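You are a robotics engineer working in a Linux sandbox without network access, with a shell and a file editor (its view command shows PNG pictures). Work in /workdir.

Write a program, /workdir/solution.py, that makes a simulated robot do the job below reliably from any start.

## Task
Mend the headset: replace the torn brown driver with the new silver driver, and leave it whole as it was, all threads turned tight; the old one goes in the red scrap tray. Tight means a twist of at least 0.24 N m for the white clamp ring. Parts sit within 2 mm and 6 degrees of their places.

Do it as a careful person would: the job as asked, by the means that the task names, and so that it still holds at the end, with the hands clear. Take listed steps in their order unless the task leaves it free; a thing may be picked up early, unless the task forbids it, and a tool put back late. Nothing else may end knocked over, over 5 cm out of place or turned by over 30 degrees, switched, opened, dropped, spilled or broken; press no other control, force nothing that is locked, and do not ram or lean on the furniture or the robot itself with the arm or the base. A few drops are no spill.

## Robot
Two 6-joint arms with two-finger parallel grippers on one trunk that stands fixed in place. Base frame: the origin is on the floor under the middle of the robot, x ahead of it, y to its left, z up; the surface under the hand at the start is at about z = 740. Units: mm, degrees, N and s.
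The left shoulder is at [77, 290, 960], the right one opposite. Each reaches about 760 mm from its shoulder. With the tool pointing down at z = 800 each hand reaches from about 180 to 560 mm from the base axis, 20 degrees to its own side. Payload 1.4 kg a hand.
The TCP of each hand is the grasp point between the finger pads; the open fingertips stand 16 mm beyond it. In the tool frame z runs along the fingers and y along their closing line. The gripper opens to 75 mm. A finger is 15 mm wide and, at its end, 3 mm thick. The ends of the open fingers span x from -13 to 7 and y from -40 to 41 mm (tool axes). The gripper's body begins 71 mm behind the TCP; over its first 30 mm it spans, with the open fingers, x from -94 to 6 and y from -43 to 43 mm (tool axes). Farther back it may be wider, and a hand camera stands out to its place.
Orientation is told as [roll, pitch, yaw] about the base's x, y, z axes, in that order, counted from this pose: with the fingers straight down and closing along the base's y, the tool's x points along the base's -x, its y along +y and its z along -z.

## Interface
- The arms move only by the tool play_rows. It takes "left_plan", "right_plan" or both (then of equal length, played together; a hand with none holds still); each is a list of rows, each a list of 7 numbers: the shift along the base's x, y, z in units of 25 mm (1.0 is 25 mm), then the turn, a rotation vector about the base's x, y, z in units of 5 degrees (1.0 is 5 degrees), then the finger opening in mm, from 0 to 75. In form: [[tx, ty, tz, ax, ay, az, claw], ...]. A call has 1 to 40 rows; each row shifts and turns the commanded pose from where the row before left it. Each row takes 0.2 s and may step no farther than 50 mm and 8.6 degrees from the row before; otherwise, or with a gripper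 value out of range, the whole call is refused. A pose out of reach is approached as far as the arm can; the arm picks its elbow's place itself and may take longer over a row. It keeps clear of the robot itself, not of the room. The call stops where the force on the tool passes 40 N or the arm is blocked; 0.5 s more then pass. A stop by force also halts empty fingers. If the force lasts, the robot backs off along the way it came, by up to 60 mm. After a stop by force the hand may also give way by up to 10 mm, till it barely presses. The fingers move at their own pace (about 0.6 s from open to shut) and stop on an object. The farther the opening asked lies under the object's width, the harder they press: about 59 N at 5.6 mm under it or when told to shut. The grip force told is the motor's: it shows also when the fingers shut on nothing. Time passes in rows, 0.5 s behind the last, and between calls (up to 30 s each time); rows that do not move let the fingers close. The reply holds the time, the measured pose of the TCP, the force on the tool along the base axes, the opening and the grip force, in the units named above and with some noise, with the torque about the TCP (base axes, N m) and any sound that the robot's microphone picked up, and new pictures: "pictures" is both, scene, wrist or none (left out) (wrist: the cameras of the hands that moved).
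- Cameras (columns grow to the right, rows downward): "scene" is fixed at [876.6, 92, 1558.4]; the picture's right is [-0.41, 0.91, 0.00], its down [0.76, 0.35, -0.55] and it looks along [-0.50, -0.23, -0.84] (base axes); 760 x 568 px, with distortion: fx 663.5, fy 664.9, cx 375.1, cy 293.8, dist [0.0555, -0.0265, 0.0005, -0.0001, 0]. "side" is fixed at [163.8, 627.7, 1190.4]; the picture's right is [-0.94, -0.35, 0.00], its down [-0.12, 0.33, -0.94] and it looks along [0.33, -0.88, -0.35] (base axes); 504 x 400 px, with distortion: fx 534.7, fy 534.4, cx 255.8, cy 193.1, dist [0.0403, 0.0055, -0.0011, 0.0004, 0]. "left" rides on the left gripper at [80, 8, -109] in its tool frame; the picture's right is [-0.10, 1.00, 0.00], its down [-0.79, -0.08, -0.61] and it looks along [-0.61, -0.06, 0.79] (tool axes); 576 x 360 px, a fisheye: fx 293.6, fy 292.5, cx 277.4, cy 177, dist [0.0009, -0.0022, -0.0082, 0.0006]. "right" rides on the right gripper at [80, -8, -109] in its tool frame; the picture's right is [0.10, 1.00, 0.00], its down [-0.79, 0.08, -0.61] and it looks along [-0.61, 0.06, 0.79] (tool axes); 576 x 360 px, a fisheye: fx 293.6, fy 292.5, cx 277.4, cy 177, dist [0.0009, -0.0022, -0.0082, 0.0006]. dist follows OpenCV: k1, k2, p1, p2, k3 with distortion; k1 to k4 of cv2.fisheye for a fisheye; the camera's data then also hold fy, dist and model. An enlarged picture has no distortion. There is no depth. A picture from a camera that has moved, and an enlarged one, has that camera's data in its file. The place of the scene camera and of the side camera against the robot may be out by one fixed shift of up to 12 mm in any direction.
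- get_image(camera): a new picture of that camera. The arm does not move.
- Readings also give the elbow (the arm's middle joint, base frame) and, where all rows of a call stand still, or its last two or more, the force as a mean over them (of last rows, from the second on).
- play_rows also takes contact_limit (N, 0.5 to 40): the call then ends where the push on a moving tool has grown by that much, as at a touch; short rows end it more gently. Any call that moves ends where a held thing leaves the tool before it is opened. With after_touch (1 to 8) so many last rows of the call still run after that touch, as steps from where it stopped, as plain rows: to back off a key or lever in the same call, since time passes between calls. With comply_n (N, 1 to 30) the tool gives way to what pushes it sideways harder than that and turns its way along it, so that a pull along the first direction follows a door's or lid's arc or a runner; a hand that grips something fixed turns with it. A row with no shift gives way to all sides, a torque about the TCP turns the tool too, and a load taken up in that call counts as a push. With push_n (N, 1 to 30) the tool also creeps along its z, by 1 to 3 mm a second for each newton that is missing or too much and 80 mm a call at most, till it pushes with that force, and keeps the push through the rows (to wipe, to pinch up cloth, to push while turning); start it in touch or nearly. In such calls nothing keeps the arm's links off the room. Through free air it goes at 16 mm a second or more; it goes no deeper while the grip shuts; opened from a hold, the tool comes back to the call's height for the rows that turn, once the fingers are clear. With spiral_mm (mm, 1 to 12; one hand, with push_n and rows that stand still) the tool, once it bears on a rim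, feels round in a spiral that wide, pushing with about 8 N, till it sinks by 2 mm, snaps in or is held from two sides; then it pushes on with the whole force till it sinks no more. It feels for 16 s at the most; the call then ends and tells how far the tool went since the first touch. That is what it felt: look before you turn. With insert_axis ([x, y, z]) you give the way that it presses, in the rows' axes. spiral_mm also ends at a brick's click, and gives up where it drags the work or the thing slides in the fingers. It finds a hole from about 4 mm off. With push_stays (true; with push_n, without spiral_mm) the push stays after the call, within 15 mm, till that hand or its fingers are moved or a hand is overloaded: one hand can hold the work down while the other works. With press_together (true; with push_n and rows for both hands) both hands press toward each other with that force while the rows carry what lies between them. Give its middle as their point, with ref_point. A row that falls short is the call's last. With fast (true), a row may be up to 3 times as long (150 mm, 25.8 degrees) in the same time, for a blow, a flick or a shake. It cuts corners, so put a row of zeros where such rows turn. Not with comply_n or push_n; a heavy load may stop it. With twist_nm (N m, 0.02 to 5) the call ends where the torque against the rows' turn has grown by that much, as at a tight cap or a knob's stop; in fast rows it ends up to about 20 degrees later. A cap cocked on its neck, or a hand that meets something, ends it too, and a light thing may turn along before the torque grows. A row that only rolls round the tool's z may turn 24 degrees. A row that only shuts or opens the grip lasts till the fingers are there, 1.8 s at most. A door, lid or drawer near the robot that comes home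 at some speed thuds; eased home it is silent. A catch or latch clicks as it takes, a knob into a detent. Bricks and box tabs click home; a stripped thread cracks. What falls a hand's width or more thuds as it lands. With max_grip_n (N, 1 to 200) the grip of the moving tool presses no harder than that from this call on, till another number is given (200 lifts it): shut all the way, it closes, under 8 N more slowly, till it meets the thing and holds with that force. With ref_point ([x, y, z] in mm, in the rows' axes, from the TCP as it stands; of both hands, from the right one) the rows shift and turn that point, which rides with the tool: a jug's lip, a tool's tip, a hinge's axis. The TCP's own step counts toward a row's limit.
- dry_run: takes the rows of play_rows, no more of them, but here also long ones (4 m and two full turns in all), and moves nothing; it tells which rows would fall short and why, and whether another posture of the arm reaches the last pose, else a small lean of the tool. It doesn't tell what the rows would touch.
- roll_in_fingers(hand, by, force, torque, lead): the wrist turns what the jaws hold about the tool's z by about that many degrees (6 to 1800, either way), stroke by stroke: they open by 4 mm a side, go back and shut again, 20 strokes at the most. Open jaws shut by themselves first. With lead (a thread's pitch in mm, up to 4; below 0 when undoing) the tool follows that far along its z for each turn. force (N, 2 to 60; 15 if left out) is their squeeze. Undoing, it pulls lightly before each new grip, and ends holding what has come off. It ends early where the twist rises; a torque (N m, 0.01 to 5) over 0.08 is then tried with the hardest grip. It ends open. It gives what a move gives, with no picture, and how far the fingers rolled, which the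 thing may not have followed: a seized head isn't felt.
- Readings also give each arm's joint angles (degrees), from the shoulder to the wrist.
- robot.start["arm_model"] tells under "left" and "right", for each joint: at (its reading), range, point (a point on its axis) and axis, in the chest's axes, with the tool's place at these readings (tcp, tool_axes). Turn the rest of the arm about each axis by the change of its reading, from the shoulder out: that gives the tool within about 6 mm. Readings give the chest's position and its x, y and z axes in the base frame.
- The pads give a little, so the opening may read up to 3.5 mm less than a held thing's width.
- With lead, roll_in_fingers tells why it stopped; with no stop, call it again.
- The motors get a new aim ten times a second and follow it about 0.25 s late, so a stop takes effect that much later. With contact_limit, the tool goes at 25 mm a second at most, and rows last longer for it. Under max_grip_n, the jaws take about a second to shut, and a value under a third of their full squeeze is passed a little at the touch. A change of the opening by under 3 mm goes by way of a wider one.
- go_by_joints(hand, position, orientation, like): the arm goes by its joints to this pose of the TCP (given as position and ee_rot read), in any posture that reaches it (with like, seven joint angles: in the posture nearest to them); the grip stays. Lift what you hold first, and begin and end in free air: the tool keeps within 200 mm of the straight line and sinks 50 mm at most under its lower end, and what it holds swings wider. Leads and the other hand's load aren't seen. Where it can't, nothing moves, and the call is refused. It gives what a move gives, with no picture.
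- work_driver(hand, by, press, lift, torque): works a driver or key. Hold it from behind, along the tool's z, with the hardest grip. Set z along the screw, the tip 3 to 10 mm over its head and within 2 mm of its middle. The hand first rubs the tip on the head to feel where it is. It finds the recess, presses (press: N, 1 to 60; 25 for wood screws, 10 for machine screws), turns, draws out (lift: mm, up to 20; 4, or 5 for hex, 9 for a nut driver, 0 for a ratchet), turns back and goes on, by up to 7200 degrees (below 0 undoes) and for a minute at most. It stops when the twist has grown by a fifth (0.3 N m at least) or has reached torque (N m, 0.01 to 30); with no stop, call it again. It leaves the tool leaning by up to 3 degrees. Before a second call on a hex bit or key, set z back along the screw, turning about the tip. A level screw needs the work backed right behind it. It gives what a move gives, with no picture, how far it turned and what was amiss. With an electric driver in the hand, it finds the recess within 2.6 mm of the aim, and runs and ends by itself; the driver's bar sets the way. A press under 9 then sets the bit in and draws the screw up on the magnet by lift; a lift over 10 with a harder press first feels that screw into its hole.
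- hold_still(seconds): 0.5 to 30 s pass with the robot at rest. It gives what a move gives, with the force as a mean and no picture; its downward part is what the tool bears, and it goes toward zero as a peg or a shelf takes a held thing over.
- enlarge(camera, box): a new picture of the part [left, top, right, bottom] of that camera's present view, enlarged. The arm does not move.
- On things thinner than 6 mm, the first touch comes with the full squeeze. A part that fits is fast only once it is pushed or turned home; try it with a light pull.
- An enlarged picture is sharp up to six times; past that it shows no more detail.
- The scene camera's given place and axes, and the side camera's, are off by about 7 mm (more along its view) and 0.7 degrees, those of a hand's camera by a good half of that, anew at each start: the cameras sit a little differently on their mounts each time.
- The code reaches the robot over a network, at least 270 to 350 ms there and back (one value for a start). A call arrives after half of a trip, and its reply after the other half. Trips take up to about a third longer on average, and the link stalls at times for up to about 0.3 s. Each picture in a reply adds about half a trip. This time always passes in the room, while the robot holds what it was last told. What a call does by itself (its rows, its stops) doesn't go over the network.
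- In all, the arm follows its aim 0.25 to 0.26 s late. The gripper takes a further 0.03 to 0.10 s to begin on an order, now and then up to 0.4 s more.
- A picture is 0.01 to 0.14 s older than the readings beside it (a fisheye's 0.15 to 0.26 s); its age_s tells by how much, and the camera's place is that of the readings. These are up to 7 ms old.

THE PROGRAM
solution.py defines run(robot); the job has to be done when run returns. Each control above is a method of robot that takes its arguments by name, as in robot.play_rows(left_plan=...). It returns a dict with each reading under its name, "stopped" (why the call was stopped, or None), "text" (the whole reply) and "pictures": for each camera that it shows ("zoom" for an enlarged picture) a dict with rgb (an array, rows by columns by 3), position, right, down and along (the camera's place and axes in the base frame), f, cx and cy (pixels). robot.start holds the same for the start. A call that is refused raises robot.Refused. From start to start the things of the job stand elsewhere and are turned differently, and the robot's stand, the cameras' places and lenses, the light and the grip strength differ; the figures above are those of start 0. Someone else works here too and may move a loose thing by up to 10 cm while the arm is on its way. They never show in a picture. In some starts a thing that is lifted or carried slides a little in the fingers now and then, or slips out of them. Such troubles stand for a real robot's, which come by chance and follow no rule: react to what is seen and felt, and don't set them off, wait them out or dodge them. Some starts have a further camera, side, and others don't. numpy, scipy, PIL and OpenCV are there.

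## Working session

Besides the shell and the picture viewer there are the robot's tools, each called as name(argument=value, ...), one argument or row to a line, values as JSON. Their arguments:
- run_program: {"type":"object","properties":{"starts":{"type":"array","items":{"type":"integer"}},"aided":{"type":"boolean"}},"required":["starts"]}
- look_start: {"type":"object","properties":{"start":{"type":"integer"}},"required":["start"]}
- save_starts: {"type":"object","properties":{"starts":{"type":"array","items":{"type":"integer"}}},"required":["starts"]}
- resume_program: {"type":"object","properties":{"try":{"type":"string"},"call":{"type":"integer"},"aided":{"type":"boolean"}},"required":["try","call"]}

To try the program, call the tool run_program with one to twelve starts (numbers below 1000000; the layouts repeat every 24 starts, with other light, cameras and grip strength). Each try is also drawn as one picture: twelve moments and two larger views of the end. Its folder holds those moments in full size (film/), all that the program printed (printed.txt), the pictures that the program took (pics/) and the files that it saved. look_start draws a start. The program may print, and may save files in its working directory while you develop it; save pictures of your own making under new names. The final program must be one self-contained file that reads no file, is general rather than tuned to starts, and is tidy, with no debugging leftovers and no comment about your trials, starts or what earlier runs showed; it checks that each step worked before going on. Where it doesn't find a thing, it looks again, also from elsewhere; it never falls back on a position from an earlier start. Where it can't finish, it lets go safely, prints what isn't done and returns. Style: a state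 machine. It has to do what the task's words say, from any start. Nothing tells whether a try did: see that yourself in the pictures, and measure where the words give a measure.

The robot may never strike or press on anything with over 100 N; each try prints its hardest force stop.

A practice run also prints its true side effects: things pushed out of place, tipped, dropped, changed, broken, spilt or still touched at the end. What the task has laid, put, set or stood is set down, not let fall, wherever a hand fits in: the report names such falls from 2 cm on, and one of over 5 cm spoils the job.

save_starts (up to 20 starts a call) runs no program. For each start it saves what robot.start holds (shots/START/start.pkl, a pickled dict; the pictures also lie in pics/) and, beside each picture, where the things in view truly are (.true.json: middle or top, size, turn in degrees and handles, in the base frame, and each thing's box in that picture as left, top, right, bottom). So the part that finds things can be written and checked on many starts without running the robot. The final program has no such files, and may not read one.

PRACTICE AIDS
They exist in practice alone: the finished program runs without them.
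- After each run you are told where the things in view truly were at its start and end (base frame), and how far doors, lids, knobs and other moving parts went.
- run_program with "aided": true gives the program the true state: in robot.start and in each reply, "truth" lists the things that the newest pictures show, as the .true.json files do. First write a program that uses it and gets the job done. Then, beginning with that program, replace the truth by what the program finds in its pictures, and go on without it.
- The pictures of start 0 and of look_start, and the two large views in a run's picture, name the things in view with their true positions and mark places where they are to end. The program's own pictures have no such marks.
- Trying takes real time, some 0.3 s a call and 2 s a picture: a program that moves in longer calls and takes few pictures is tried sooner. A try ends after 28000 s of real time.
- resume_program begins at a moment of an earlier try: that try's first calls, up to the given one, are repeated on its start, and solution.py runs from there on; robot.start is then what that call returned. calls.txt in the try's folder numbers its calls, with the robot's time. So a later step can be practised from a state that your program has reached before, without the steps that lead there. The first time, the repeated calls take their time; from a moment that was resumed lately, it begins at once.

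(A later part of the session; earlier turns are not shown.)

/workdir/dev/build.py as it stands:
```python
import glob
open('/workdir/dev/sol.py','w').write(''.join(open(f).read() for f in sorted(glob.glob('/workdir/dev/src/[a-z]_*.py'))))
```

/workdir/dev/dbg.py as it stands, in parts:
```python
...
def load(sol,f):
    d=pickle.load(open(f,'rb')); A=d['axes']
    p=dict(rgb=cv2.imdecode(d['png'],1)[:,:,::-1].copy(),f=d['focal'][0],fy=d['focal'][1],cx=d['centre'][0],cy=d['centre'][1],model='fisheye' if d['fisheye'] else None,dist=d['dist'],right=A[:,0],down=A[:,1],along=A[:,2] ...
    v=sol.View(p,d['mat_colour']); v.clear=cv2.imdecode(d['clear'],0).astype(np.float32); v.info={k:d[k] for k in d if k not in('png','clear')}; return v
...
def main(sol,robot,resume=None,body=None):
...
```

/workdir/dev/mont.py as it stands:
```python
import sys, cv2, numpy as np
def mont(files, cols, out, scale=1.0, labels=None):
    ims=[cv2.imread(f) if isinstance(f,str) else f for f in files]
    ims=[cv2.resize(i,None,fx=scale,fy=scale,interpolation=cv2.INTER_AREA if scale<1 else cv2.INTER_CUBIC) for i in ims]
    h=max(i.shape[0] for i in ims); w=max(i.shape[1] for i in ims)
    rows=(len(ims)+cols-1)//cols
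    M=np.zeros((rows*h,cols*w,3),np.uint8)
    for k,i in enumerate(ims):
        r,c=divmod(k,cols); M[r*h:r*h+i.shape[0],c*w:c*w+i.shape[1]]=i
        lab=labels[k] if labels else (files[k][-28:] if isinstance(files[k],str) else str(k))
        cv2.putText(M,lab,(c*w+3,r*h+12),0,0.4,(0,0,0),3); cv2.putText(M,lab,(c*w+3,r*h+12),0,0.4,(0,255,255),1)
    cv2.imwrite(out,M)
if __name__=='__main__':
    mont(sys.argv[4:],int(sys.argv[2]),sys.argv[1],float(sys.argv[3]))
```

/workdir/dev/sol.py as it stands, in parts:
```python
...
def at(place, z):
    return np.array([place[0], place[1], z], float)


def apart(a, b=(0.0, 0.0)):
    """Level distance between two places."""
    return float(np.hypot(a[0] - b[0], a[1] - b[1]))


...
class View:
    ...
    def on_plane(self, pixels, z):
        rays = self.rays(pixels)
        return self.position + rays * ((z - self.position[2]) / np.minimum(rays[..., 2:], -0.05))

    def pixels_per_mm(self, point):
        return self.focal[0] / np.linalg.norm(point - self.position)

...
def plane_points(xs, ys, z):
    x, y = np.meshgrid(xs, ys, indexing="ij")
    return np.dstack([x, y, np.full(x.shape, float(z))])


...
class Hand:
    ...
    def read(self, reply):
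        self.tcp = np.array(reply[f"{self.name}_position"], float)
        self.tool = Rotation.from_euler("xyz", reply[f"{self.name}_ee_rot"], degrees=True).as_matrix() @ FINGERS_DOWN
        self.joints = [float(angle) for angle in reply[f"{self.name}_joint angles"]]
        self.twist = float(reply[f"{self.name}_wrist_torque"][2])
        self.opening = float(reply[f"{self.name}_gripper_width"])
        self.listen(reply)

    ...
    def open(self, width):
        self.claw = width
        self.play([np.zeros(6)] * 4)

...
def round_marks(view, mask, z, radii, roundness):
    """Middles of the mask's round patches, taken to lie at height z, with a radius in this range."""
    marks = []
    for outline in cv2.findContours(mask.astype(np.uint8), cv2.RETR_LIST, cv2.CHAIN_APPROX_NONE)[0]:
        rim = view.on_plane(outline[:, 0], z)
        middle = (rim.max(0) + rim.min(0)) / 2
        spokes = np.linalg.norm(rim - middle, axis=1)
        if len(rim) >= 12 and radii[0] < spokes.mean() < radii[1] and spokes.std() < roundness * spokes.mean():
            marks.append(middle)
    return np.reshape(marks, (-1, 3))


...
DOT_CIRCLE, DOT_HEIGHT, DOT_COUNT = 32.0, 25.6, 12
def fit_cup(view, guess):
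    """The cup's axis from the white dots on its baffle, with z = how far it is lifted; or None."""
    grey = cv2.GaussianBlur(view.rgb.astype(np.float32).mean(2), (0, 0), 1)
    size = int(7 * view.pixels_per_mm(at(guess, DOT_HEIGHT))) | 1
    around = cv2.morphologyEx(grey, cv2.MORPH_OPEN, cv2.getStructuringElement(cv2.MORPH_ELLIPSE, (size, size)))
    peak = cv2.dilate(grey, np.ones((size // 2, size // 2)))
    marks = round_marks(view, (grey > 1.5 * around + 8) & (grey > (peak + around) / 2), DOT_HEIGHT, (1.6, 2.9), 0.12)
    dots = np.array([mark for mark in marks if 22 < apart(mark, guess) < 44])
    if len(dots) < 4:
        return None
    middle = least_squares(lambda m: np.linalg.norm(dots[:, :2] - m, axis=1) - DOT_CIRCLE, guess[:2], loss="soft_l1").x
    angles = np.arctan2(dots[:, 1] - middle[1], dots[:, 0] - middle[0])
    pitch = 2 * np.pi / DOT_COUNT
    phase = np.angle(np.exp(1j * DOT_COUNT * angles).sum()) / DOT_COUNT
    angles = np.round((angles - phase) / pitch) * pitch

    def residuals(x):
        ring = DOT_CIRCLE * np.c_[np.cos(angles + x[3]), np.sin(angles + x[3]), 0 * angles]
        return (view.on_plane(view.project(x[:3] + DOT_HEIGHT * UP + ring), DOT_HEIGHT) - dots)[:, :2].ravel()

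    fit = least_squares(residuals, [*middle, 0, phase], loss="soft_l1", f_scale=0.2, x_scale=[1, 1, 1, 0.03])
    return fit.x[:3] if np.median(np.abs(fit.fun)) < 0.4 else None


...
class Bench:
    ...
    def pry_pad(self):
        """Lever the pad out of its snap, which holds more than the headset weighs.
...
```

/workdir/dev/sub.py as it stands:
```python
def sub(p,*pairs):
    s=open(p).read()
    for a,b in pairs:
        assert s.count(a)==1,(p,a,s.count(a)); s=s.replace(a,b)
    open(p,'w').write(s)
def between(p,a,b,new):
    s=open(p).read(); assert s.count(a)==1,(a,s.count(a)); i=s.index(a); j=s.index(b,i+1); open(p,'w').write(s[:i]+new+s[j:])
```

```bash
cd /workdir/dev; sed -n '421,$p' src/d_job.py; cat dbg.py; cat wrap.py
```

```text
        """Set the held part down on the bare spot that costs least."""
        part, tilt = hand.grip.part, hand.grip.tilt
        radius = part.aside + part.opening / 2 + 10
        for _ in range(4):
            spot = self.room.spot(radius, cost, lambda place: hand.reaches_out(at(place, part.height), tilt) and allowed(place))
            top = at(spot, part.height)
            axes = self.carry(hand, top, hand.outward(spot), self.stack_height(part), above=28)
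            self.hide_held(hand)
            self.room.revise(hand.view, spot, radius)
            if self.room.clearance(spot) > radius - 10:
                return self.lower_and_release(hand, top, axes)
        raise Setback(f"no spot stays free for the {part.name}")

    @staticmethod
    def stack_height(part):
        """The height of what stands on the cup while this part is off."""
        return {PAD: RING.seat, RING: GRILLE.seat, GRILLE: NEW_DRIVER.seat}.get(part, HEADSET_HEIGHT)

    def park(self, hand):
        """Set the held part down near the cup, on the hand's own side."""
        side = np.sign(hand.pivot[1] - self.other(hand).pivot[1])
        self.put_down(hand, lambda place: apart(place, self.cup) + 0.5 * apart(place, hand.pivot)
                      + 300 * (side * (place[1] - self.cup[1]) < 60))

    def pass_on(self, hand, taker, tilt):
        """Set the held part down where the taker reaches it with this tilt."""
        part, start = hand.grip.part, hand.tip
        self.put_down(hand, lambda place: apart(place, start) + 0.5 * apart(place, taker.pivot),
                      lambda place: taker.reaches_out(at(place, part.height + 15), tilt))

    def fetch(self, hand, part, least_tilt, most_tilt, depth):
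        """Take up a loose part with a tilt in this range; it is first moved nearer if need be."""
        top = self.find(part)
        if hand.least_tilt(top) > most_tilt:
            self.survey()
            bearer = min(self.hands, key=lambda other: other.least_tilt(top))
            if np.isinf(bearer.least_tilt(top)):
                raise Setback(f"the {part.name} is out of reach")
            self.pick_up(bearer, part, bearer.least_tilt(top), max(part.depth, 0.4 * part.height))
            self.pass_on(bearer, hand, least_tilt)
            top = self.find(part)
        self.pick_up(hand, part, max(least_tilt, hand.least_tilt(top)), depth)

    # -- putting together

    def put_on(self, part, rise=0.0):
        """Fetch a part, lower it onto the cup and let go of it."""
        hand = self.worker
        self.fetch(hand, part, self.tilt, max(self.tilt, MOST_SEATING_TILT), part.depth)
        if part in DRIVERS and not 2 < (hand.axes @ hand.grip.offset)[2] < 6:
            self.let_go(hand, part.opening, TRAVEL_HEIGHT)
            raise Setback("the fingers sit too deep or too high on the driver")

        def goal():
            if self.see_cup(hand)[1] is None and part is not PAD:
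                raise Setback("the cup's dots do not show")
            self.see_held(hand, hand.grip)
            return at(self.cup, part.seat + rise) - axes @ hand.grip.offset

        for _ in range(3):
            axes = self.carry(hand, at(self.cup, part.seat + rise), hand.outward(self.cup), self.stack_height(part),
                              above=part.entry + 20)
            aim = goal()
            hand.align(aim, axes)
            hand.descend(aim, above=part.entry + 5)
            hand.look()
            aim = goal()
            hand.descend(aim, above=part.entry)
            hand.look()
            hand.centre(aim, 1.5 if part is PAD else 0.8)
            hand.descend(aim, stall=5)
            hand.look()
            miss = hand.tip - goal()
            if apart(miss) < (4 if part is PAD else 1.6) and miss[2] < (6 if part is PAD else 2.4):
                self.places[part] = self.cup, False
                return self.let_go(hand, part.width + (20 if part is PAD else 9), part.seat + rise + 16)
        raise Setback(f"the {part.name} does not go down into its place")

    def seating(self, part, yaw=0):
        """How far a part on the cup is from its seat, in mm and in degrees; None if it is not there."""
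        self.worker.claw = FULL_OPENING
        self.hover_over_cup(part, yaw)
        seen = self.see_on_cup(self.worker, part)
        return seen and (apart(seen.at_height(part.seat), self.cup), seen.lean)

    def press_pad(self, yaw):
        """Push the pad home with both open fingers on its crest."""
        hand = self.worker
        hand.claw = 72
        axes = self.hover_over_cup(PAD, yaw)
        goal = at(self.cup, PAD.seat - 10)
        hand.align(goal, axes)
        hand.descend(goal, stall=4)
        for _ in range(3):
            hand.nudge(-9 * UP, pace=3)
        hand.rise_to(PAD.seat + 12)

    def stroke_span(self):
        """How far to either side of straight outward the worker can turn over the cup."""
        hand, tip = self.worker, at(self.cup, RING.seat - RING.depth)
        spans = range(80, 10, -10)
        return next((span for span in spans if all(hand.reaches(tip, hand.outward(tip) + side * span, self.tilt, 25)
                                                   for side in (-1, 1))), 20)

    def stroke(self, direction, step, done=lambda: False):
        """Grip the ring and turn it by one stroke of the wrist, or until done(); gives the angle."""
        hand, span = self.worker, self.stroke_span()
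        hand.claw = RING.opening
        axes = self.hover_over_cup(RING, -direction * span)
        seen = self.see_on_cup(hand, RING)
        if seen is None:
            raise Setback("the clamp ring is not on the cup")
        goal = at(self.cup, RING.seat - RING.depth + 1)
        hand.align(goal, axes)
        hand.descend(goal, above=RING.depth + 6)
        hand.look()
        hand.centre(goal, 2.5)
        hand.descend(goal, stall=4)
        if hand.tip[2] > goal[2] + 3 or apart(hand.tip, goal) > 4:
            raise Setback("the fingers do not get round the clamp ring")
        hand.relax()
        hand.shut(40)
        if abs(hand.opening - RING.width) > 3:
            raise Setback(f"the fingers read {hand.opening:.1f} mm on the clamp ring")
        start = hand.yaw
        hand.nudge(-10 * UP, pace=5)
        count = int(np.ceil(2 * span / step))
        for _ in range(count):
            hand.nudge(np.zeros(3), direction * 2 * span / count * UP)
            if done():
                break
        angle = abs(wrap(hand.yaw - start))
        self.let_go(hand, RING.opening, RING.seat + 12)
        return angle


# ---------------------------------------------------------------- the job

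class Job(Bench):
    """The state machine: each state does a step, checks it and returns the next state."""

    TRIES = 8

    def __init__(self, robot):
        super().__init__(robot)
        self.unscrewed, self.to_unscrew = 0.0, THREAD_TURN
        self.done = {"take the torn driver out": False, "put the torn driver in the tray": False,
                     "fit the new driver": False, "fit the grille": False,
                     "tighten the clamp ring": False, "fit the ear pad": False}

    def run(self):
        state, tries = self.get_bearings, {}
        while state is not None:
            name = state.__name__.replace("_", " ")
            tries[name] = tries.get(name, 0) + 1
            if tries[name] > self.TRIES:
                print(f"Giving up at: {name}")
                break
            try:
                print(name)
                state = state()
            except (Setback, self.robot.Refused) as setback:
                print(f"  setback: {setback}")
                self.empty_hands()
        self.withdraw()
        missing = [step for step, done in self.done.items() if not done]
        print("Not done: " + "; ".join(missing) if missing else "The headset is mended.")

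    def empty_hands(self):
        """Set down what a hand still holds, open it and lift it clear."""
        for hand in self.hands if self.located else ():
            for _ in range(3):
                try:
                    if hand.grip and hand.opening < 4:
                        self.places[hand.grip.part] = hand.tip, False
                        hand.grip = None
                    if hand.grip:
                        self.put_down(hand, lambda place: apart(place, hand.tip))
                    if hand.tip[2] < TRAVEL_HEIGHT - 2:
                        self.let_go(hand, max(hand.claw, hand.opening + 10), TRAVEL_HEIGHT)
                    break
                except (Setback, self.robot.Refused) as setback:
                    print(f"  setback: {setback}")

    def withdraw(self):
        for hand in self.hands if self.located else ():
            try:
                if not hand.grip:
                    self.rest(hand)
            except (Setback, self.robot.Refused) as setback:
                print(f"  setback: {setback}")

    # -- states

    def get_bearings(self):
        if not self.located:
            self.locate_hands()
        for hand in self.hands:
            self.rest(hand)
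        for hand in self.hands:
            if hand.look():
                self.room.add(hand.view)
        for hand in self.overviews(np.zeros(3)):
            pad = self.spy(hand, PAD, PAD.seat)
            if pad is not None:
                break
        else:
            raise Setback("the headset is not to be seen")
        self.cup = at(pad, 0)
        self.worker, self.helper = sorted(self.hands, key=lambda hand: apart(hand.pivot, self.cup))
        self.tilt = self.worker.least_tilt(at(self.cup, 35))
        if np.isinf(self.tilt):
            raise Setback("the headset is out of reach")
        return self.loosen_pad

    def loosen_pad(self):
        for _ in range(4):
            if self.pad_fast:
                self.pry_pad()
        return self.take_pad_off

    def take_pad_off(self):
        lifted = self.take_off(PAD)
        if lifted is False:
            return self.loosen_pad
        if lifted:
            self.park(self.worker)
        elif self.see_cup(self.worker)[1] is None:
            raise Setback("the ear pad is not off")
        return self.unscrew_ring

    def unscrew_ring(self):
        while self.unscrewed < self.to_unscrew:
            self.unscrewed += max(self.stroke(+1, 180), 20)
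        return self.take_ring_off

    def take_ring_off(self):
        lifted = self.take_off(RING)
        if lifted is False:
            self.to_unscrew = self.unscrewed + 100
            return self.unscrew_ring
        if lifted:
            self.park(self.worker)
        return self.take_grille_off

    def take_grille_off(self):
        lifted = self.take_off(GRILLE)
        if lifted is False:
            raise Setback("the grille sticks")
        if lifted:
            self.park(self.worker)
        return self.take_old_driver_out

    def take_old_driver_out(self):
        lifted = self.take_off(OLD_DRIVER)
        if lifted is False or (lifted is None and OLD_DRIVER not in self.places):
            raise Setback("the torn driver is not out")
        if lifted:
            self.pass_on(self.worker, self.helper, MOST_SEATING_TILT)
        self.done["take the torn driver out"] = True
        return self.scrap_old_driver

    def scrap_old_driver(self):
        tray = self.find_tray()
        hand = min(self.hands, key=lambda hand: apart(hand.pivot, tray))
        top = at(tray, ground(tray) + TRAY_FLOOR + OLD_DRIVER.height)
        tilt = hand.least_tilt(top)
        if np.isinf(tilt):
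            raise Setback("the scrap tray is out of reach")
        self.fetch(hand, OLD_DRIVER, tilt, tilt + 14, 0.4 * OLD_DRIVER.height)
        for _ in range(3):
            axes = self.carry(hand, top, hand.outward(top), HEADSET_HEIGHT, above=34)
            self.hide_held(hand)
            tray = find_tray(hand.view)
            if tray is None:
                break
            shift, top = apart(tray, top), at(tray, top[2])
            if shift < 10:
                self.lower_and_release(hand, top, axes)
                return self.check_tray
        raise Setback("the scrap tray is no longer where it was")

    def check_tray(self):
        for hand in self.overviews(self.places[OLD_DRIVER][0]):
            tray = find_tray(hand.view)
            if tray is not None and tray_is_filled(hand.view, tray):
                self.done["put the torn driver in the tray"] = True
                return self.fit_new_driver
            if tray is not None:
                break
        self.places[OLD_DRIVER] = self.places[OLD_DRIVER][0], False
        return self.scrap_old_driver

    def fit(self, part, limit, rise=0.0):
        """Put a part on the cup unless it sits there; one that sits badly is taken off again."""
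        if part not in self.places or apart(self.places[part][0], self.cup) > 50 or self.seating(part) is None:
            self.put_on(part, rise)
        misfit = self.seating(part)
        if misfit is None:
            raise Setback(f"the {part.name} is not on the cup")
        if misfit[0] > limit[0] or misfit[1] > limit[1]:
            if self.take_off(part):
                self.park(self.worker)
            raise Setback(f"the {part.name} sat {misfit[0]:.1f} mm and {misfit[1]:.1f} degrees off its seat")

    def fit_new_driver(self):
        self.fit(NEW_DRIVER, limit=(1.6, 3.5))
        self.done["fit the new driver"] = True
        return self.fit_grille

    def fit_grille(self):
        self.fit(GRILLE, limit=(2.0, 2.5))
        self.done["fit the grille"] = True
        return self.set_ring_on

    def set_ring_on(self):
        self.fit(RING, limit=(THREAD_RISE + 3, 5), rise=THREAD_RISE)
        return self.tighten_ring

    def tighten_ring(self):
        hand, twists, turned = self.worker, [], 0.0

        def tight():
            running = np.clip(np.median(twists), 0.05, 0.35) if twists else 0.15
            return bool(twists) and twists[-1] > running + TIGHT_TWIST

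        def feel():
            twists.append(hand.twist)
            return tight()

        while not tight() and turned < 1400:
            turned += max(self.stroke(-1, 40 if turned < 420 else 10, feel), 20)
        misfit = self.seating(RING)
        if tight() and misfit and misfit[0] < 1.6 and misfit[1] < 3:
            self.done["tighten the clamp ring"] = True
            return self.fit_pad
        print("  the clamp ring has not gone down tight; it is taken off again")
        self.unscrewed, self.to_unscrew = 0.0, min(turned, 760) + 100
        return self.undo_ring

    def undo_ring(self):
        self.unscrew_ring()
        lifted = self.take_off(RING)
        if lifted is False:
            self.to_unscrew = self.unscrewed + 200
            return self.undo_ring
        if lifted:
            self.park(self.worker)
        return self.fit_grille

    def fit_pad(self):
        if apart(self.places[PAD][0], self.cup) > 50 or self.seating(PAD) is None:
            self.put_on(PAD)
        for yaw in (0, 45, -45):
            if not self.pad_fast:
                self.press_pad(yaw)
        misfit = self.seating(PAD)
        if self.pad_fast and misfit and misfit[0] < 2.5 and misfit[1] < 3:
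            self.done["fit the ear pad"] = True
            return None
        if self.pad_fast:
            self.pry_pad()
        if self.take_off(PAD):
            self.park(self.worker)
        raise Setback("the ear pad has not gone home")


def run(robot):
    Job(robot).run()
"""development hooks: log calls and keep the posed views"""
import pickle,numpy as np,cv2,time
np.set_printoptions(precision=1,suppress=True,linewidth=220)
class Count:
    def __init__(s,robot,n=0): s._r=robot; s.n=n; s.start=robot.start; s.Refused=robot.Refused; s.last=robot.start; s.truth={}
    def __getattr__(s,k):
        f=getattr(s._r,k)
        def g(**a):
            s.n+=1; r=f(**a); s.last=r
            if 'heard' in r.get('text',''): print(f'    [{s.n}] HEARD',repr(r.get('heard')))
            if r.get('stopped'): print(f'    [{s.n}] STOPPED',r['stopped'])
            for t in r.get('truth') or []: s.truth[t['name']]=(s.n,t)
            return r
        return g
def keep(v,name,**extra):
    d={k:getattr(v,k) for k in ('focal','centre','fisheye','dist','axes','position','mat_colour')}; d.update(extra)
    d['png']=cv2.imencode('.png',v.rgb[:,:,::-1])[1]; d['clear']=cv2.imencode('.png',v.clear.astype(np.uint8))[1]; pickle.dump(d,open(name+'.pkl','wb'))
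def load(sol,f):
    d=pickle.load(open(f,'rb')); A=d['axes']
    p=dict(rgb=cv2.imdecode(d['png'],1)[:,:,::-1].copy(),f=d['focal'][0],fy=d['focal'][1],cx=d['centre'][0],cy=d['centre'][1],model='fisheye' if d['fisheye'] else None,dist=d['dist'],right=A[:,0],down=A[:,1],along=A[:,2],position=d['position'])
    v=sol.View(p,d['mat_colour']); v.clear=cv2.imdecode(d['clear'],0).astype(np.float32); v.info={k:d[k] for k in d if k not in('png','clear')}; return v
def install(sol,verbose=True):
    H=sol.Hand; look,zoom,desc,loc=H.look,H.zoom,H.descend,H.localise; grid=sol.fit_mat_grid; ns=[]
    def grid2(v,w): r=grid(v,w); ns.append(r[1]); return r
    def rp(s): return sol.Rotation.from_matrix(s.axes@sol.FINGERS_DOWN).as_euler('xyz',degrees=True)
    def loc2(s,v,**k):
        old=s.tip; ns.clear(); ok=loc(s,v,**k)
        if verbose or not ok: print(f"    [{s.robot.n}] look {s.name[0]} {'' if ok else 'FAILED'} tip={s.tip} rpy={rp(s)} jump={s.tip-old} n={ns} w={s.opening}")
        keep(s.view,f'v{s.robot.n:04d}w',tip=s.tip,tool=s.axes,opening=s.opening); return ok
    def zoom2(s,p,r):
        v=zoom(s,p,r); keep(v,f'v{s.robot.n:04d}z',tip=s.tip,tool=s.axes,opening=s.opening,point=np.array(p)); return v
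    def desc2(s,g,*a,**k):
        n=s.robot.n; ok=desc(s,g,*a,**k)
        if verbose: print(f"    [{s.robot.n}] descend {a} {k} ok={ok} steps={s.robot.n-n} tip-goal={s.tip-g}")
        return ok
    shut=H.shut; fp=sol.fit_part; fc=sol.fit_cup
    def shut2(s,f):
        t=s.tip; shut(s,f); print(f"    [{s.robot.n}] shut {f} w={s.opening} moved={s.tip-t} lag={s.lag}")
    def fp2(v,part,g,**k):
        r=fp(v,part,g,**k)
        print(f"      fit {part.name}: guess={np.array(g)}",f"top={r.top} at_h={r.at_height(g[2])} lean={r.lean:.1f} q={r.quality:.2f}" if r else None); return r
    def fc2(v,g):
        r=fc(v,g); print("      cup",r); return r
    stroke=sol.Bench.stroke
    def stroke2(s,d,step,done=lambda:False):
        tw=[]
        def done2(): tw.append(round(s.worker.twist,2)); return done()
        a=stroke(s,d,step,done2); print(f'    [{s.robot.n}] stroke {d} angle={a:.0f} twists={tw}'); return a
    sol.Bench.stroke=stroke2
    H.shut=shut2; sol.fit_part=fp2; sol.fit_cup=fc2
    H.localise,H.zoom,H.descend=loc2,zoom2,desc2; sol.fit_mat_grid=grid2
class Tee:
    """full log to a file; only the states and setbacks to the console"""
    def __init__(s,out,name): s.out=out; s.f=open(name,'w'); s.buf=''
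    def write(s,t):
        s.f.write(t); s.f.flush(); s.buf+=t
        while '\n' in s.buf:
            l,s.buf=s.buf.split('\n',1)
            if not l.startswith('    '): s.out.write(l+'\n')
    def flush(s): s.out.flush()
    def close(s): s.f.close()
STATES='get_bearings loosen_pad take_pad_off unscrew_ring take_ring_off take_grille_off take_old_driver_out scrap_old_driver check_tray fit_new_driver fit_grille set_ring_on tighten_ring undo_ring fit_pad'.split()
PARTS='PAD RING GRILLE OLD_DRIVER NEW_DRIVER'.split()
def save_job(sol,job,f):
    class P(pickle.Pickler):
        def persistent_id(s,o):
            if isinstance(o,Count): return 'robot'
            if isinstance(o,sol.Part): return next(k for k in PARTS if getattr(sol,k) is o)
            if isinstance(o,sol.View): return 'view'
    gb=job.__dict__.pop('get_bearings',None)
    P(open(f,'wb')).dump(job)
def load_job(sol,f,rb):
    class U(pickle.Unpickler):
        def persistent_load(s,k): return rb if k=='robot' else None if k=='view' else getattr(sol,k)
    job=U(open(f,'rb')).load()
    for h in job.hands: h.read(rb.start) if f'{h.name}_position' in rb.start else None
    return job
def hook_states(sol):
    import functools
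    def wrap(name):
        f=getattr(sol.Job,name)
        @functools.wraps(f)
        def g(s):
            save_job(sol,s,f'job_{s.robot.n:04d}_{name}.pk'); print(f'    == {name} at call {s.robot.n}, t={s.robot.last.get("t")}, real {time.strftime("%H:%M:%S")}'); return f(s)
        setattr(sol.Job,name,g)
    for n in STATES:
        if hasattr(sol.Job,n): wrap(n)
def main(sol,robot,resume=None,body=None):
    import sys,glob,traceback
    out=sys.stdout; sys.stdout=Tee(out,'log.txt'); install(sol); hook_states(sol)
    try:
        if resume is None: sol.run(Count(robot))
        else:
            f=glob.glob(f'/workdir/runs/{resume[0]}/job_{resume[1]:04d}_*.pk')[-1]; rb=Count(robot,resume[1]); job=load_job(sol,f,rb)
            if body: body(job)
            else: job.get_bearings=getattr(job,f.split('job_')[1][5:-3]); job.run()
    finally: sys.stdout.close(); sys.stdout=out
import sys; sys.path.insert(0,'/workdir/dev')
import sol,dbg
sol.Job.TRIES=5
def run(robot): dbg.main(sol,robot)
```

```bash
cd /workdir/dev; cat > t_cup.py <<'E'
import sol,dbg,sys,numpy as np,cv2
from sol import *
for f in sys.argv[1:]:
    view=dbg.load(sol,f'/workdir/runs/{f}.pkl'); guess=at(view.info['point'],0)
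    grey = cv2.GaussianBlur(view.rgb.astype(np.float32).mean(2), (0, 0), 1)
    size = int(7 * view.pixels_per_mm(at(guess, DOT_HEIGHT))) | 1
    around = cv2.morphologyEx(grey, cv2.MORPH_OPEN, cv2.getStructuringElement(cv2.MORPH_ELLIPSE, (size, size)))
    peak = cv2.dilate(grey, np.ones((size // 2, size // 2)))
    mask=(grey > 1.5 * around + 8) & (grey > (peak + around) / 2)
    print(f,guess,size,fit_cup(view,guess))
    for outline in cv2.findContours(mask.astype(np.uint8), cv2.RETR_LIST, cv2.CHAIN_APPROX_NONE)[0]:
        rim = view.on_plane(outline[:, 0], DOT_HEIGHT)
        middle = (rim.max(0) + rim.min(0)) / 2
        spokes = np.linalg.norm(rim - middle, axis=1)
        if len(rim)>=12 and 1<spokes.mean()<4 and 22<apart(middle,guess)<44: print('  ',middle,round(apart(middle,guess),1),round(spokes.mean(),2),round(spokes.std()/spokes.mean(),2))
    im=view.rgb.copy(); im[mask]=(255,0,0)
    cv2.imwrite('m.png',np.hstack([view.rgb,im])[:,:,::-1])
E
python3 t_cup.py 040_start27/v0206z 040_start26/v0192z 040_start29/v0200z; git -C /workdir log --oneline 2>/dev/null | head -3; ls
```

```text
040_start27/v0206z [61.6 29.7  0. ] 31 None
   [84.2 19.9 25.6] 24.6 2.29 0.03
   [85.8 27.  25.6] 24.4 2.3 0.04
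   [79.2 14.4 25.6] 23.3 2.3 0.04
   [83.7 34.1 25.6] 22.5 2.28 0.04
   [61.1 -3.  25.6] 32.7 1.26 0.39
   [76.9 58.8 25.6] 32.9 1.9 0.2
   [45.5  2.2 25.6] 31.8 2.26 0.03
   [60.8 62.2 25.6] 32.5 2.3 0.03
   [33.7 13.8 25.6] 32.1 2.28 0.03
   [44.8 57.7 25.6] 32.6 2.29 0.02
   [29.2 29.8 25.6] 32.4 2.27 0.02
   [33.3 45.9 25.6] 32.6 2.27 0.02
   [21.9 18.6 25.6] 41.2 2.63 0.44
   [32.5 58.8 25.6] 41.1 2.85 0.49
040_start26/v0192z [61.3 30.3  0. ] 33 None
   [37.2 17.7 25.6] 27.1 2.74 0.24
   [35.3 23.7 25.6] 26.8 2.41 0.05
   [42.7 11.7 25.6] 26.3 2.42 0.05
   [37.  30.9 25.6] 24.3 2.33 0.03
   [49.6 10.1 25.6] 23.3 2.36 0.04
   [44.5 57.6 25.6] 32.0 2.19 0.03
   [77.3  2.6 25.6] 32.0 2.22 0.03
   [60.4 62.1 25.6] 31.8 2.24 0.03
   [88.8 14.5 25.6] 31.8 2.25 0.03
   [76.5 58.  25.6] 31.6 2.25 0.03
   [92.9 30.6 25.6] 31.6 2.25 0.03
   [88.4 46.5 25.6] 31.6 2.25 0.03
040_start29/v0200z [61.1 29.6  0. ] 33 None
   [84.2 18.4 25.6] 25.7 2.34 0.04
   [86.1 25.5 25.6] 25.3 2.33 0.04
   [79.  13.2 25.6] 24.3 2.33 0.04
   [84.3 32.7 25.6] 23.4 2.35 0.05
   [77.  58.  25.6] 32.6 2.2 0.04
   [45.6  2.1 25.6] 31.6 2.26 0.03
   [60.9 62.1 25.6] 32.5 2.26 0.03
   [33.7 13.7 25.6] 31.6 2.26 0.02
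   [45.  57.6 25.6] 32.3 2.28 0.03
   [29.3 29.8 25.6] 31.8 2.26 0.03
   [33.4 45.8 25.6] 32.1 2.24 0.03
__pycache__
build.py
cal.py
cal2.py
cal3.py
cal4.py
dbg.py
edge.py
ev.py
fing.py
idx.py
kin.py
last.sh
lib0.py
lib1.py
lib2.py
m.png
m2.png
mont.py
ov.py
ov2.py
plot.py
pose0.py
raw.py
see.py
sol.py
src
sub.py
t1.py
t2.py
t_cup.py
vm.py
wrap.py
```

View /workdir/dev/m.png

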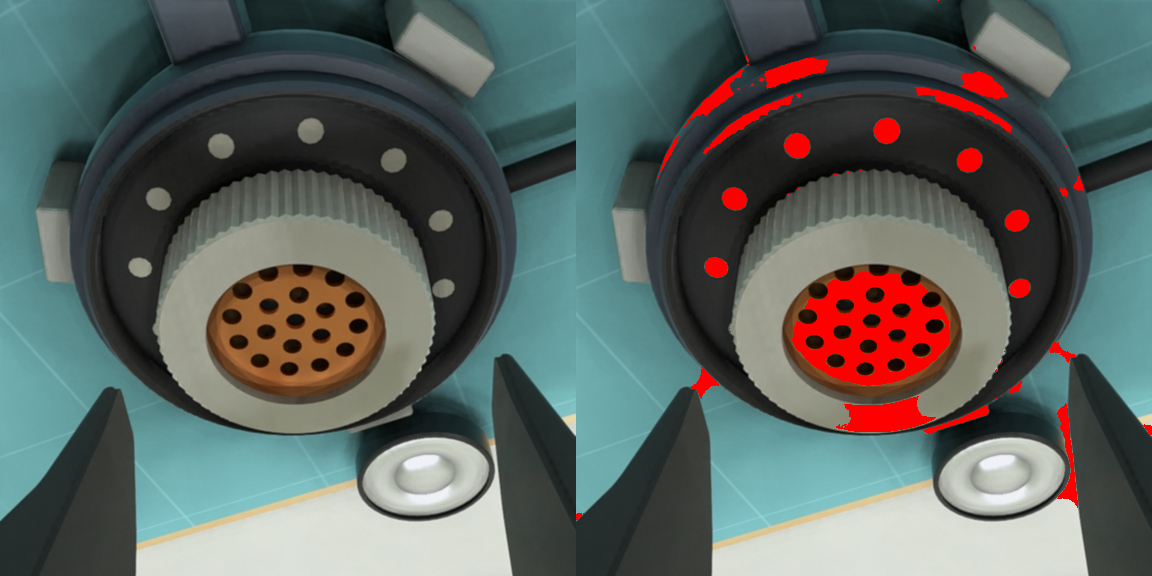

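```bash
cd /workdir/dev; cat > /tmp/e.py <<'E'
from sub import *
sub('src/c_parts.py',
("""        if len(rim) >= 12 and radii[0] < spokes.mean() < radii[1] and spokes.std() < roundness * spokes.mean():
            marks.append(middle)""",
"""        outer = len(rim) >= 12 and cv2.contourArea(outline, oriented=True) < 0
        if outer and radii[0] < spokes.mean() < radii[1] and spokes.std() < roundness * spokes.mean():
            marks.append(middle)"""),
("""    dots = np.array([mark for mark in marks if 22 < apart(mark, guess) < 44])
    if len(dots) < 4:
        return None
    middle = least_squares(lambda m: np.linalg.norm(dots[:, :2] - m, axis=1) - DOT_CIRCLE, guess[:2], loss="soft_l1").x
""",
"""    middles = (guess + plane_points(*[np.arange(-15, 15.1, 0.5)] * 2, 0)).reshape(-1, 3)[:, :2]
    misses = np.abs(np.linalg.norm(marks[:, :2] - middles[:, None], axis=2) - DOT_CIRCLE)
    best = np.minimum(misses, 1.5).sum(1).argmin()
    middle, dots = middles[best], marks[misses[best] < 1.5]
    if len(dots) < 4:
        return None
"""))
E
python3 - <<'E'
import sys; sys.path.insert(0,'/workdir/dev'); exec(open('/tmp/e.py').read())
E
python3 build.py
cat > t_cup.py <<'E'
import sol,dbg,sys,numpy as np,cv2,glob
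from sol import *
from multiprocessing import Pool
def one(f):
    view=dbg.load(sol,f); p=view.info['point']
    if abs(p[2]-38)>1e-6: return None
    return f[14:],np.round(view.info['tip'][2]),fit_cup(view,at(p,0))
fs=sorted(sum([glob.glob(f'/workdir/runs/{r}/v*z.pkl') for r in sys.argv[1:]],[]))
R=[r for r in Pool().map(one,fs) if r]
print(len(R),'none:',[(r[0],r[1]) for r in R if r[2] is None])
import collections
D=collections.defaultdict(list)
for r in R:
    if r[2] is not None: D[r[0].split('/')[0]].append(r[2])
for k,v in D.items(): v=np.array(v); print(k,len(v),np.median(v,0),v.min(0),v.max(0))
E
nproc; python3 t_cup.py '040_*' '038_*' '037_*'
```

```text
2
241 none: [('037_start0/v0065z.pkl', np.float64(52.0)), ('037_start4/v0084z.pkl', np.float64(52.0)), ('037_start4/v0208z.pkl', np.float64(55.0)), ('038_start0/v0067z.pkl', np.float64(55.0)), ('038_start0/v1178z.pkl', np.float64(80.0)), ('038_start0/v1186z.pkl', np.float64(61.0)), ('038_start2/v0065z.pkl', np.float64(56.0)), ('038_start5/v0064z.pkl', np.float64(56.0)), ('038_start9/v0090z.pkl', np.float64(56.0)), ('038_start9/v0203z.pkl', np.float64(56.0)), ('040_start26/v0073z.pkl', np.float64(55.0)), ('040_start27/v0070z.pkl', np.float64(57.0)), ('040_start29/v0067z.pkl', np.float64(53.0)), ('040_start38/v0082z.pkl', np.float64(55.0))]
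037_start0 17 [63.9 28.7  0.2] [62.1 28.2 -0.2] [64.4 31.8  0.6]
037_start4 15 [64.2 28.7  0. ] [64.  28.3 -0.2] [64.4 28.8  0.2]
038_start0 44 [61.9 30.1  0. ] [61.5 28.  -0.3] [64.3 31.4  0.3]
038_start2 46 [61.9 30.6  0.3] [61.5 28.8 -0.2] [62.6 30.9  0.7]
038_start9 29 [63.6 30.3  0. ] [62.9 30.1 -0.2] [64.3 30.7  0.2]
040_start26 12 [61.2 30.2 -0.1] [60.8 29.  -0.2] [62.2 30.9  0.1]
040_start27 15 [61.2 30.2  0.1] [60.3 29.  -0.1] [63.  30.6  0.4]
040_start29 18 [61.2 30.1  0. ] [58.5 28.6 -0.4] [63.7 30.5  4.8]
040_start38 31 [62.8 31.8  0.1] [62.3 29.6 -0.2] [64.1 32.7  0.7]
```

```bash
cd /workdir/runs; head -60 040_start40/log.txt | cut -c1-200; echo; sed -n 1,50p 040_start27/log.txt | cut -c1-200; ls 040_start40 | head -30; sed -n 10,20p 040_start40/calls.txt | cut -c1-400
```

```text
get bearings
    == get_bearings at call 0, t=0.0, real 00:31:21
    [5] look l  tip=[-226.3  414.   211.3] rpy=[ 0.9 -7.   0.4] jump=[-1.7  2.7 -1.9] n=[163, 254] w=75.3
    [7] look r  tip=[-230.4 -152.8  243.4] rpy=[ 0.2 -1.1  1. ] jump=[-3.6 -5.  -1.6] n=[552, 554] w=74.8
    [10] look l  tip=[-184.3  228.5  216.8] rpy=[ -3.8 -12.2 -29.9] jump=[  3.2 -15.    2.7] n=[375, 420] w=75.3
    [11] look r  tip=[-185.8 -328.6  215.3] rpy=[ -0.4 -11.2  37.3] jump=[ 0.6 -0.8  0.8] n=[323, 320] w=74.8
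    [12] look l  tip=[-184.1  228.3  216.9] rpy=[ -3.8 -12.3 -29.9] jump=[ 0.1 -0.1  0. ] n=[442, 446] w=75.3
      fit ear pad: guess=[60.  32.5 57.7] top=[59.8 33.1 59.9] at_h=[62.5 30.9 57.7] lean=0.1 q=0.84
loosen pad
    == loosen_pad at call 13, t=None, real 00:32:25
  setback: the left arm was stopped: out of reach
loosen pad
    == loosen_pad at call 15, t=30.2, real 00:32:34
    [16] STOPPED stopped in row 2 (left hand): the arm was blocked; the commanded pose is now the measured one
  setback: the left arm was stopped: stopped in row 2 (left hand): the arm was blocked; the commanded pose is now the measured one
loosen pad
    == loosen_pad at call 17, t=32.8, real 00:32:38
  setback: the left arm was stopped: out of reach
loosen pad
    == loosen_pad at call 19, t=35.2, real 00:32:41
  setback: the left arm was stopped: out of reach
loosen pad
    == loosen_pad at call 21, t=37.5, real 00:32:44
  setback: the left arm was stopped: out of reach
Giving up at: loosen pad
    [24] STOPPED stopped in row 15 (left hand): the arm was blocked; the commanded pose is now the measured one
  setback: the left arm was stopped: stopped in row 15 (left hand): the arm was blocked; the commanded pose is now the measured one
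Not done: take the torn driver out; put the torn driver in the tray; fit the new driver; fit the grille; tighten the clamp ring; fit the ear pad

get bearings
    == get_bearings at call 0, t=0.0, real 00:31:20
    [5] look l  tip=[-161.4  131.9  246.6] rpy=[ 1.3  0.5 -0.6] jump=[ 5.5 -0.7 -0.5] n=[521, 515] w=75.2
    [7] look r  tip=[-221.9 -231.8  207.7] rpy=[-0.3 -1.5  1.6] jump=[ 4.9 -1.3 -2.7] n=[331, 486] w=74.9
    [10] look l  tip=[-185.3  133.7  213.5] rpy=[  0.1 -11.1 -29.9] jump=[-0.5 -2.  -0.7] n=[495, 493] w=75.2
    [11] look r  tip=[-226.9 -325.8  216.2] rpy=[ -0.4 -11.5  55. ] jump=[-0.4  1.   2.3] n=[324, 326] w=74.9
    [12] look l  tip=[-185.5  133.8  213.4] rpy=[  0.1 -11.1 -29.9] jump=[ 0.  0. -0.] n=[469, 472] w=75.2
      fit ear pad: guess=[42.5 42.5 57.7] None
      fit ear pad: guess=[60.  30.  57.7] top=[60.4 31.6 59.9] at_h=[63.2 30.3 57.7] lean=0.1 q=0.89
loosen pad
    == loosen_pad at call 14, t=None, real 00:32:27
    [17] look l  tip=[72.  63.8 82.1] rpy=[ -0.2 -12.2 -12.3] jump=[ 1.   2.3 -0.6] n=[265] w=42.1
      fit ear pad: guess=[63.2 30.3 58.7] top=[62.4 30.5 57.6] at_h=[61.7 31.  58.7] lean=0.4 q=0.86
    [25] descend () {'above': 20.800000000000004} ok=True steps=5 tip-goal=[ 0.7 -0.6 20.4]
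    [26] look l  tip=[73.6 60.6 60.4] rpy=[  0.  -12.5 -12.5] jump=[-0.2 -0.2  0.2] n=[257] w=42.1
    [34] descend () {'stall': 4} ok=False steps=8 tip-goal=[ 1.  -0.6  1.7]
    [36] shut 200 w=26.7 moved=[ 0.2 -1.6  1. ] lag=[ 5.  -3.7 25.1]
    [37] HEARD 'pop'
  setback: the left arm was stopped: out of reach
loosen pad
    == loosen_pad at call 43, t=69.2, real 00:33:53
take pad off
    == take_pad_off at call 43, t=69.2, real 00:33:53
    [46] look l  tip=[69.5 65.3 78.3] rpy=[  0.4 -11.9 -12.5] jump=[-0.3 -1.5 -0.4] n=[268] w=35.7
      fit ear pad: guess=[62.4 30.5 58.7] top=[62.7 29.6 58.9] at_h=[62.8 29.5 58.7] lean=0.3 q=0.89
    [51] descend () {'above': 20} ok=True steps=3 tip-goal=[ 1.3  0.6 19.7]
    [52] look l  tip=[73.6 66.4 67.8] rpy=[  0.  -12.9 -12.2] jump=[-0.1 -0.6  0.4] n=[258] w=35.7
      fit ear pad: guess=[62.7 29.6 58.7] top=[62.8 29.6 58.8] at_h=[62.8 29.5 58.7] lean=0.3 q=0.89
    [54] descend () {'above': 14.5} ok=True steps=1 tip-goal=[ 0.3 -0.  15.4]
    [59] descend () {'stall': 3} ok=True steps=5 tip-goal=[ 0.5 -0.1 -0.7]
    [61] shut 25 w=16.7 moved=[-2.  -1.  -0.2] lag=[-1.  -1.5  1.9]
    [62] look l  tip=[71.5 66.2 46.7] rpy=[ -0.1 -12.5 -12.2] jump=[ 0.2  1.4 -0.6] n=[250] w=16.6
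      fit ear pad: guess=[62.8 29.6 58.8] top=[63.3 29.7 58.8] at_h=[63.3 29.6 58.8] lean=0.7 q=0.94
    [69] look l  tip=[70.3 65.8 56.6] rpy=[ -2.8 -12.2 -11.5] jump=[-0.4 -1.5 -0.2] n=[262] w=16.4
      cup None
    [75] look l  tip=[-77.5 143.5  46.4] rpy=[ -0.8 -12.6  -4.7] jump=[0.8 0.  1.2] n=[432] w=16.4
    [79] descend () {'above': 9} ok=True steps=3 tip-goal=[-0.3  0.1  9.9]
    [80] look l  tip=[-80.6 145.9  29.4] rpy=[ -0.1 -11.8  -4.7] jump=[0.4 0.3 0. ] n=[383] w=16.4
    [84] descend () {'stall': 4} ok=True steps=4 tip-goal=[ 0.2 -0.2  0.5]
unscrew ring
    == unscrew_ring at call 87, t=126.0, real 00:35:49
    [92] look l  tip=[64.7 33.5 68.4] rpy=[  0.9 -11.  -92.1] jump=[-1.1  1.6 -0.3] n=[177] w=66.4
      cup [63.  29.   0.2]
      fit clamp ring: guess=[63. 29. 43.] top=[62.9 28.5 42.7] at_h=[63.  28.8 43. ] lean=0.6 q=0.83
    [98] descend () {'above': 14} ok=True steps=3 tip-goal=[-0.6 -0.4 12.8]
    [99] look l  tip=[62.3 28.3 47.7] rpy=[  0.  -12.2 -92.7] jump=[ 0.  -0.2 -0.1] n=[142] w=66.4
    [102] descend () {'stall': 4} ok=True steps=3 tip-goal=[-2.7  0.4 -0.7]
    [104] shut 40 w=52.9 moved=[ 1.  -0.6 -0.1] lag=[ 0.4 -0.1  1.1]
    [110] stroke 1 angle=159 twists=[-0.05]
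    [113] look l  tip=[65.3 31.5 69. ] rpy=[  0.6 -11.7 -91.9] jump=[0.1 0.2 0.4] n=[167] w=66.7
calls.txt
film
film.png
job_0000_get_bearings.pk
job_0013_loosen_pad.pk
job_0015_loosen_pad.pk
job_0017_loosen_pad.pk
job_0019_loosen_pad.pk
job_0021_loosen_pad.pk
log.txt
pics
printed.txt
solution.py
v0005w.pkl
v0007w.pkl
v0010w.pkl
v0011w.pkl
v0012w.pkl
v0013z.pkl
10 15.4 s play_rows
11 18.2 s play_rows
12 20.3 s play_rows
13 24.4 s enlarge
14 29.0 s play_rows
15 30.2 s go_by_joints
16 31.7 s play_rows
17 32.8 s go_by_joints
18 34.1 s play_rows
19 35.2 s go_by_joints
20 36.4 s play_rows
```

```bash
cd /workdir/runs; sed -n 1,40p 040_start47/log.txt | cut -c1-200; cd /workdir/dev; cat vm.py; cat sub.py; cat raw.py
```

```text
get bearings
    == get_bearings at call 0, t=0.0, real 00:32:09
    [5] look l  tip=[-160.2  103.9  210.1] rpy=[-1.4 -3.1  0.7] jump=[-1.7 12.  -0.5] n=[505, 510] w=75.1
    [7] look r  tip=[-227.3 -208.3  252.1] rpy=[-1.1 -0.2  2.2] jump=[-1.  11.7 -1.8] n=[554, 557] w=74.9
    [10] look l  tip=[-183.9  182.9  216.5] rpy=[  0.7 -11.5 -30. ] jump=[0.2 1.7 1.6] n=[478, 477] w=75.1
    [11] look r  tip=[-199.9 -332.6  215. ] rpy=[  0.3 -11.   50.5] jump=[-2.4  2.   0.1] n=[338, 340] w=74.9
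    [12] look l  tip=[-184.2  183.2  216.1] rpy=[  0.7 -11.5 -30. ] jump=[-0.2  0.2 -0.3] n=[462, 464] w=75.1
      fit ear pad: guess=[200.   47.5  57.7] None
      fit ear pad: guess=[152.5 100.   57.7] None
      fit ear pad: guess=[152.5  -2.5  57.7] None
    [16] look r  tip=[-199.8 -333.   215. ] rpy=[  0.4 -10.9  50.4] jump=[ 0.3 -0.1  0.2] n=[353, 348] w=74.9
      fit ear pad: guess=[45.  10.  57.7] None
      fit ear pad: guess=[77.5 52.5 57.7] top=[74.  46.6 59. ] at_h=[75.6 48.9 57.7] lean=2.6 q=0.44
loosen pad
    == loosen_pad at call 18, t=None, real 00:33:31
    [21] look l  tip=[84.9 79.7 86. ] rpy=[ -0.9 -16.2 -14.8] jump=[-1.2  0.2  1. ] n=[204] w=41.9
      fit ear pad: guess=[75.6 48.9 58.7] None
  setback: the ear pad is not on the cup
loosen pad
    == loosen_pad at call 22, t=None, real 00:33:43
    [25] look l  tip=[84.  80.4 76.6] rpy=[ -0.7 -16.  -14.8] jump=[ 0.4  0.  -0. ] n=[201] w=41.9
      fit ear pad: guess=[75.6 48.9 58.7] None
  setback: the ear pad is not on the cup
loosen pad
    == loosen_pad at call 26, t=None, real 00:33:52
    [29] look l  tip=[83.5 80.6 76.7] rpy=[ -0.4 -16.1 -14.9] jump=[-0.2 -0.2 -0.1] n=[200] w=41.9
      fit ear pad: guess=[75.6 48.9 58.7] None
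  setback: the ear pad is not on the cup
loosen pad
    == loosen_pad at call 30, t=None, real 00:34:01
    [33] look l  tip=[83.6 80.4 77.3] rpy=[ -0.4 -16.  -14.9] jump=[0.3 0.2 0.1] n=[205] w=41.9
      fit ear pad: guess=[75.6 48.9 58.7] None
  setback: the ear pad is not on the cup
loosen pad
    == loosen_pad at call 34, t=None, real 00:34:10
    [37] look l  tip=[83.1 80.2 76.7] rpy=[ -0.3 -16.  -14.9] jump=[-0.1 -0.2 -0.1] n=[206] w=41.9
      fit ear pad: guess=[75.6 48.9 58.7] None
  setback: the ear pad is not on the cup
Giving up at: loosen pad
Not done: take the torn driver out; put the torn driver in the tray; fit the new driver; fit the grille; tighten the clamp ring; fit the ear pad
import sys,glob,pickle,cv2
from mont import mont
fs=[f for a in sys.argv[3:] for f in sorted(glob.glob('/workdir/runs/'+a+'.pkl'))]
mont([cv2.imdecode(pickle.load(open(f,'rb'))['png'],1) for f in fs],int(sys.argv[1]),'/workdir/dev/m.png',float(sys.argv[2]),[f[14:-4].replace('_start','s') for f in fs])
def sub(p,*pairs):
    s=open(p).read()
    for a,b in pairs:
        assert s.count(a)==1,(p,a,s.count(a)); s=s.replace(a,b)
    open(p,'w').write(s)
def between(p,a,b,new):
    s=open(p).read(); assert s.count(a)==1,(a,s.count(a)); i=s.index(a); j=s.index(b,i+1); open(p,'w').write(s[:i]+new+s[j:])
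import numpy as np,sys
from lib1 import board
np.set_printoptions(precision=1,suppress=True,linewidth=220)
class Raw:
    def __init__(s,robot,n,h='left'): s.rb=robot; s.Rb,s.O=board(n); s.h=h; s.claw=0; s.keys=('pad','ring','headset')
    def go(s,d=(0,0,0),t=(0,0,0),n=1,still=1,pic='wrist',**k):
        rows=[[*(np.array(d)/25/n),*(np.array(t)/5/n),s.claw]]*n+[[0,0,0,0,0,0,s.claw]]*still
        if pic: k['pictures']=pic
        r=s.rb.play_rows(**{s.h+'_plan':[[float(x) for x in q] for q in rows]},**k); s.r=r
        print(f"t={r['t']:.1f} p={s.Rb.T@(np.array(r[s.h+'_position'])-s.O)} rot={np.array(r[s.h+'_ee_rot'])} F={np.array(r[s.h+'_force'])} T={r[s.h+'_wrist_torque']} w={r[s.h+'_gripper_width']} ff={r[s.h+'_finger_force']} {r['stopped'] or ''} {[l for l in r['text'].splitlines() if 'sound' in l or 'heard' in l]}")
        if pic: s.tr(r)
        return r
    def tr(s,r):
        print('    ',' '.join(f"{t['name'].split()[-1 if 'driver' not in t['name'] else 0]}{s.Rb.T@(np.array(t['centre'])-s.O)}{t['yaw']:.0f}/{t['tilt']}" for t in r.get('truth') or [] if 'centre' in t and any(k in t['name'] for k in s.keys) and 'leaflet' not in t['name']))
```

```bash
cd /workdir/dev; python3 - <<'E'
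from sub import *
sub('dbg.py',("            for t in r.get('truth')","            if 'reach' in r.get('text','') or r.get('stopped'): print('    TEXT',r['text'].replace('\\n',' | ')[:1200])\n            for t in r.get('truth')"))
E
cat > /workdir/solution.py <<'E'
import sys; sys.path.insert(0,'/workdir/dev')
import sol,dbg,numpy as np
def body(job):
    h=job.worker
    print('   joints',h.joints, 'start', job.robot.start.get('left_joint angles'))
    print('   range',h.kinematics.low,h.kinematics.high,h.kinematics.rest)
    try: job.pry_pad()
    except sol.Setback as e: print(e)
    print('   joints',h.joints)
def run(robot): dbg.main(sol,robot,resume=('040_start40',13),body=body)
E
```

```text
(no output)
```

resume_program(
  try="040_start40",
  call=13,
)

```text
start 40: the program ran to its end; ended at 29 s after 2 calls; force stops 0; side effects: none; picture: runs/041_start40/film.png
truly, at the start (base frame, mm): new silver driver middle [636.0, -190.0, 760.0], turned 117.0 degrees; copper grille middle [547.0, 95.0, 789.0], turned -90.0 degrees; white clamp ring middle [547.0, 95.0, 787.0], turned -90.0 degrees; grey ear pad middle [547.0, 95.0, 793.0], turned -90.0 degrees; torn brown driver middle [547.0, 95.0, 783.0], turned -90.0 degrees; scrap top [472.0, -158.0, 756.0], turned 10.0 degrees; red scrap tray middle [472.0, -158.0, 763.0], turned 10.0 degrees; teal work board middle [485.0, 65.0, 756.0], turned -90.0 degrees; one-ear headset middle [487.0, 98.0, 768.0], turned -90.0 degrees
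truly, at the end (base frame, mm): new silver driver middle [636.0, -190.0, 760.0], turned 117.0 degrees; copper grille middle [547.0, 95.0, 789.0], turned -90.0 degrees; white clamp ring middle [547.0, 95.0, 787.0], turned -90.0 degrees; grey ear pad middle [547.0, 95.0, 793.0], turned -90.0 degrees; torn brown driver middle [547.0, 95.0, 783.0], turned -90.0 degrees; scrap top [472.0, -158.0, 756.0], turned 10.0 degrees; one-ear headset middle [487.0, 98.0, 768.0], turned -90.0 degrees; teal work board middle [485.0, 65.0, 756.0], turned -90.0 degrees; headset leaflet middle [818.0, 1.0, 873.0], turned -99.0 degrees; red scrap tray middle [472.0, -158.0, 763.0], turned 10.0 degrees
   joints [1.1, -1.7, 0.0, 105.1, 73.9, 84.2, -28.6] start [1.1, -1.7, 0.0, 105.1, 73.9, 84.2, -28.6]
   range [-143.  -83.   42.  -83.    7. -113.] [168. 113. 170.  83. 173. 113.] [-34.5   4.8  99.7  75.1  90.6 -34. ]
the left arm was stopped: out of reach
   joints [18.7, 72.3, 0.0, 17.0, 82.5, 89.3, -5.0]
```

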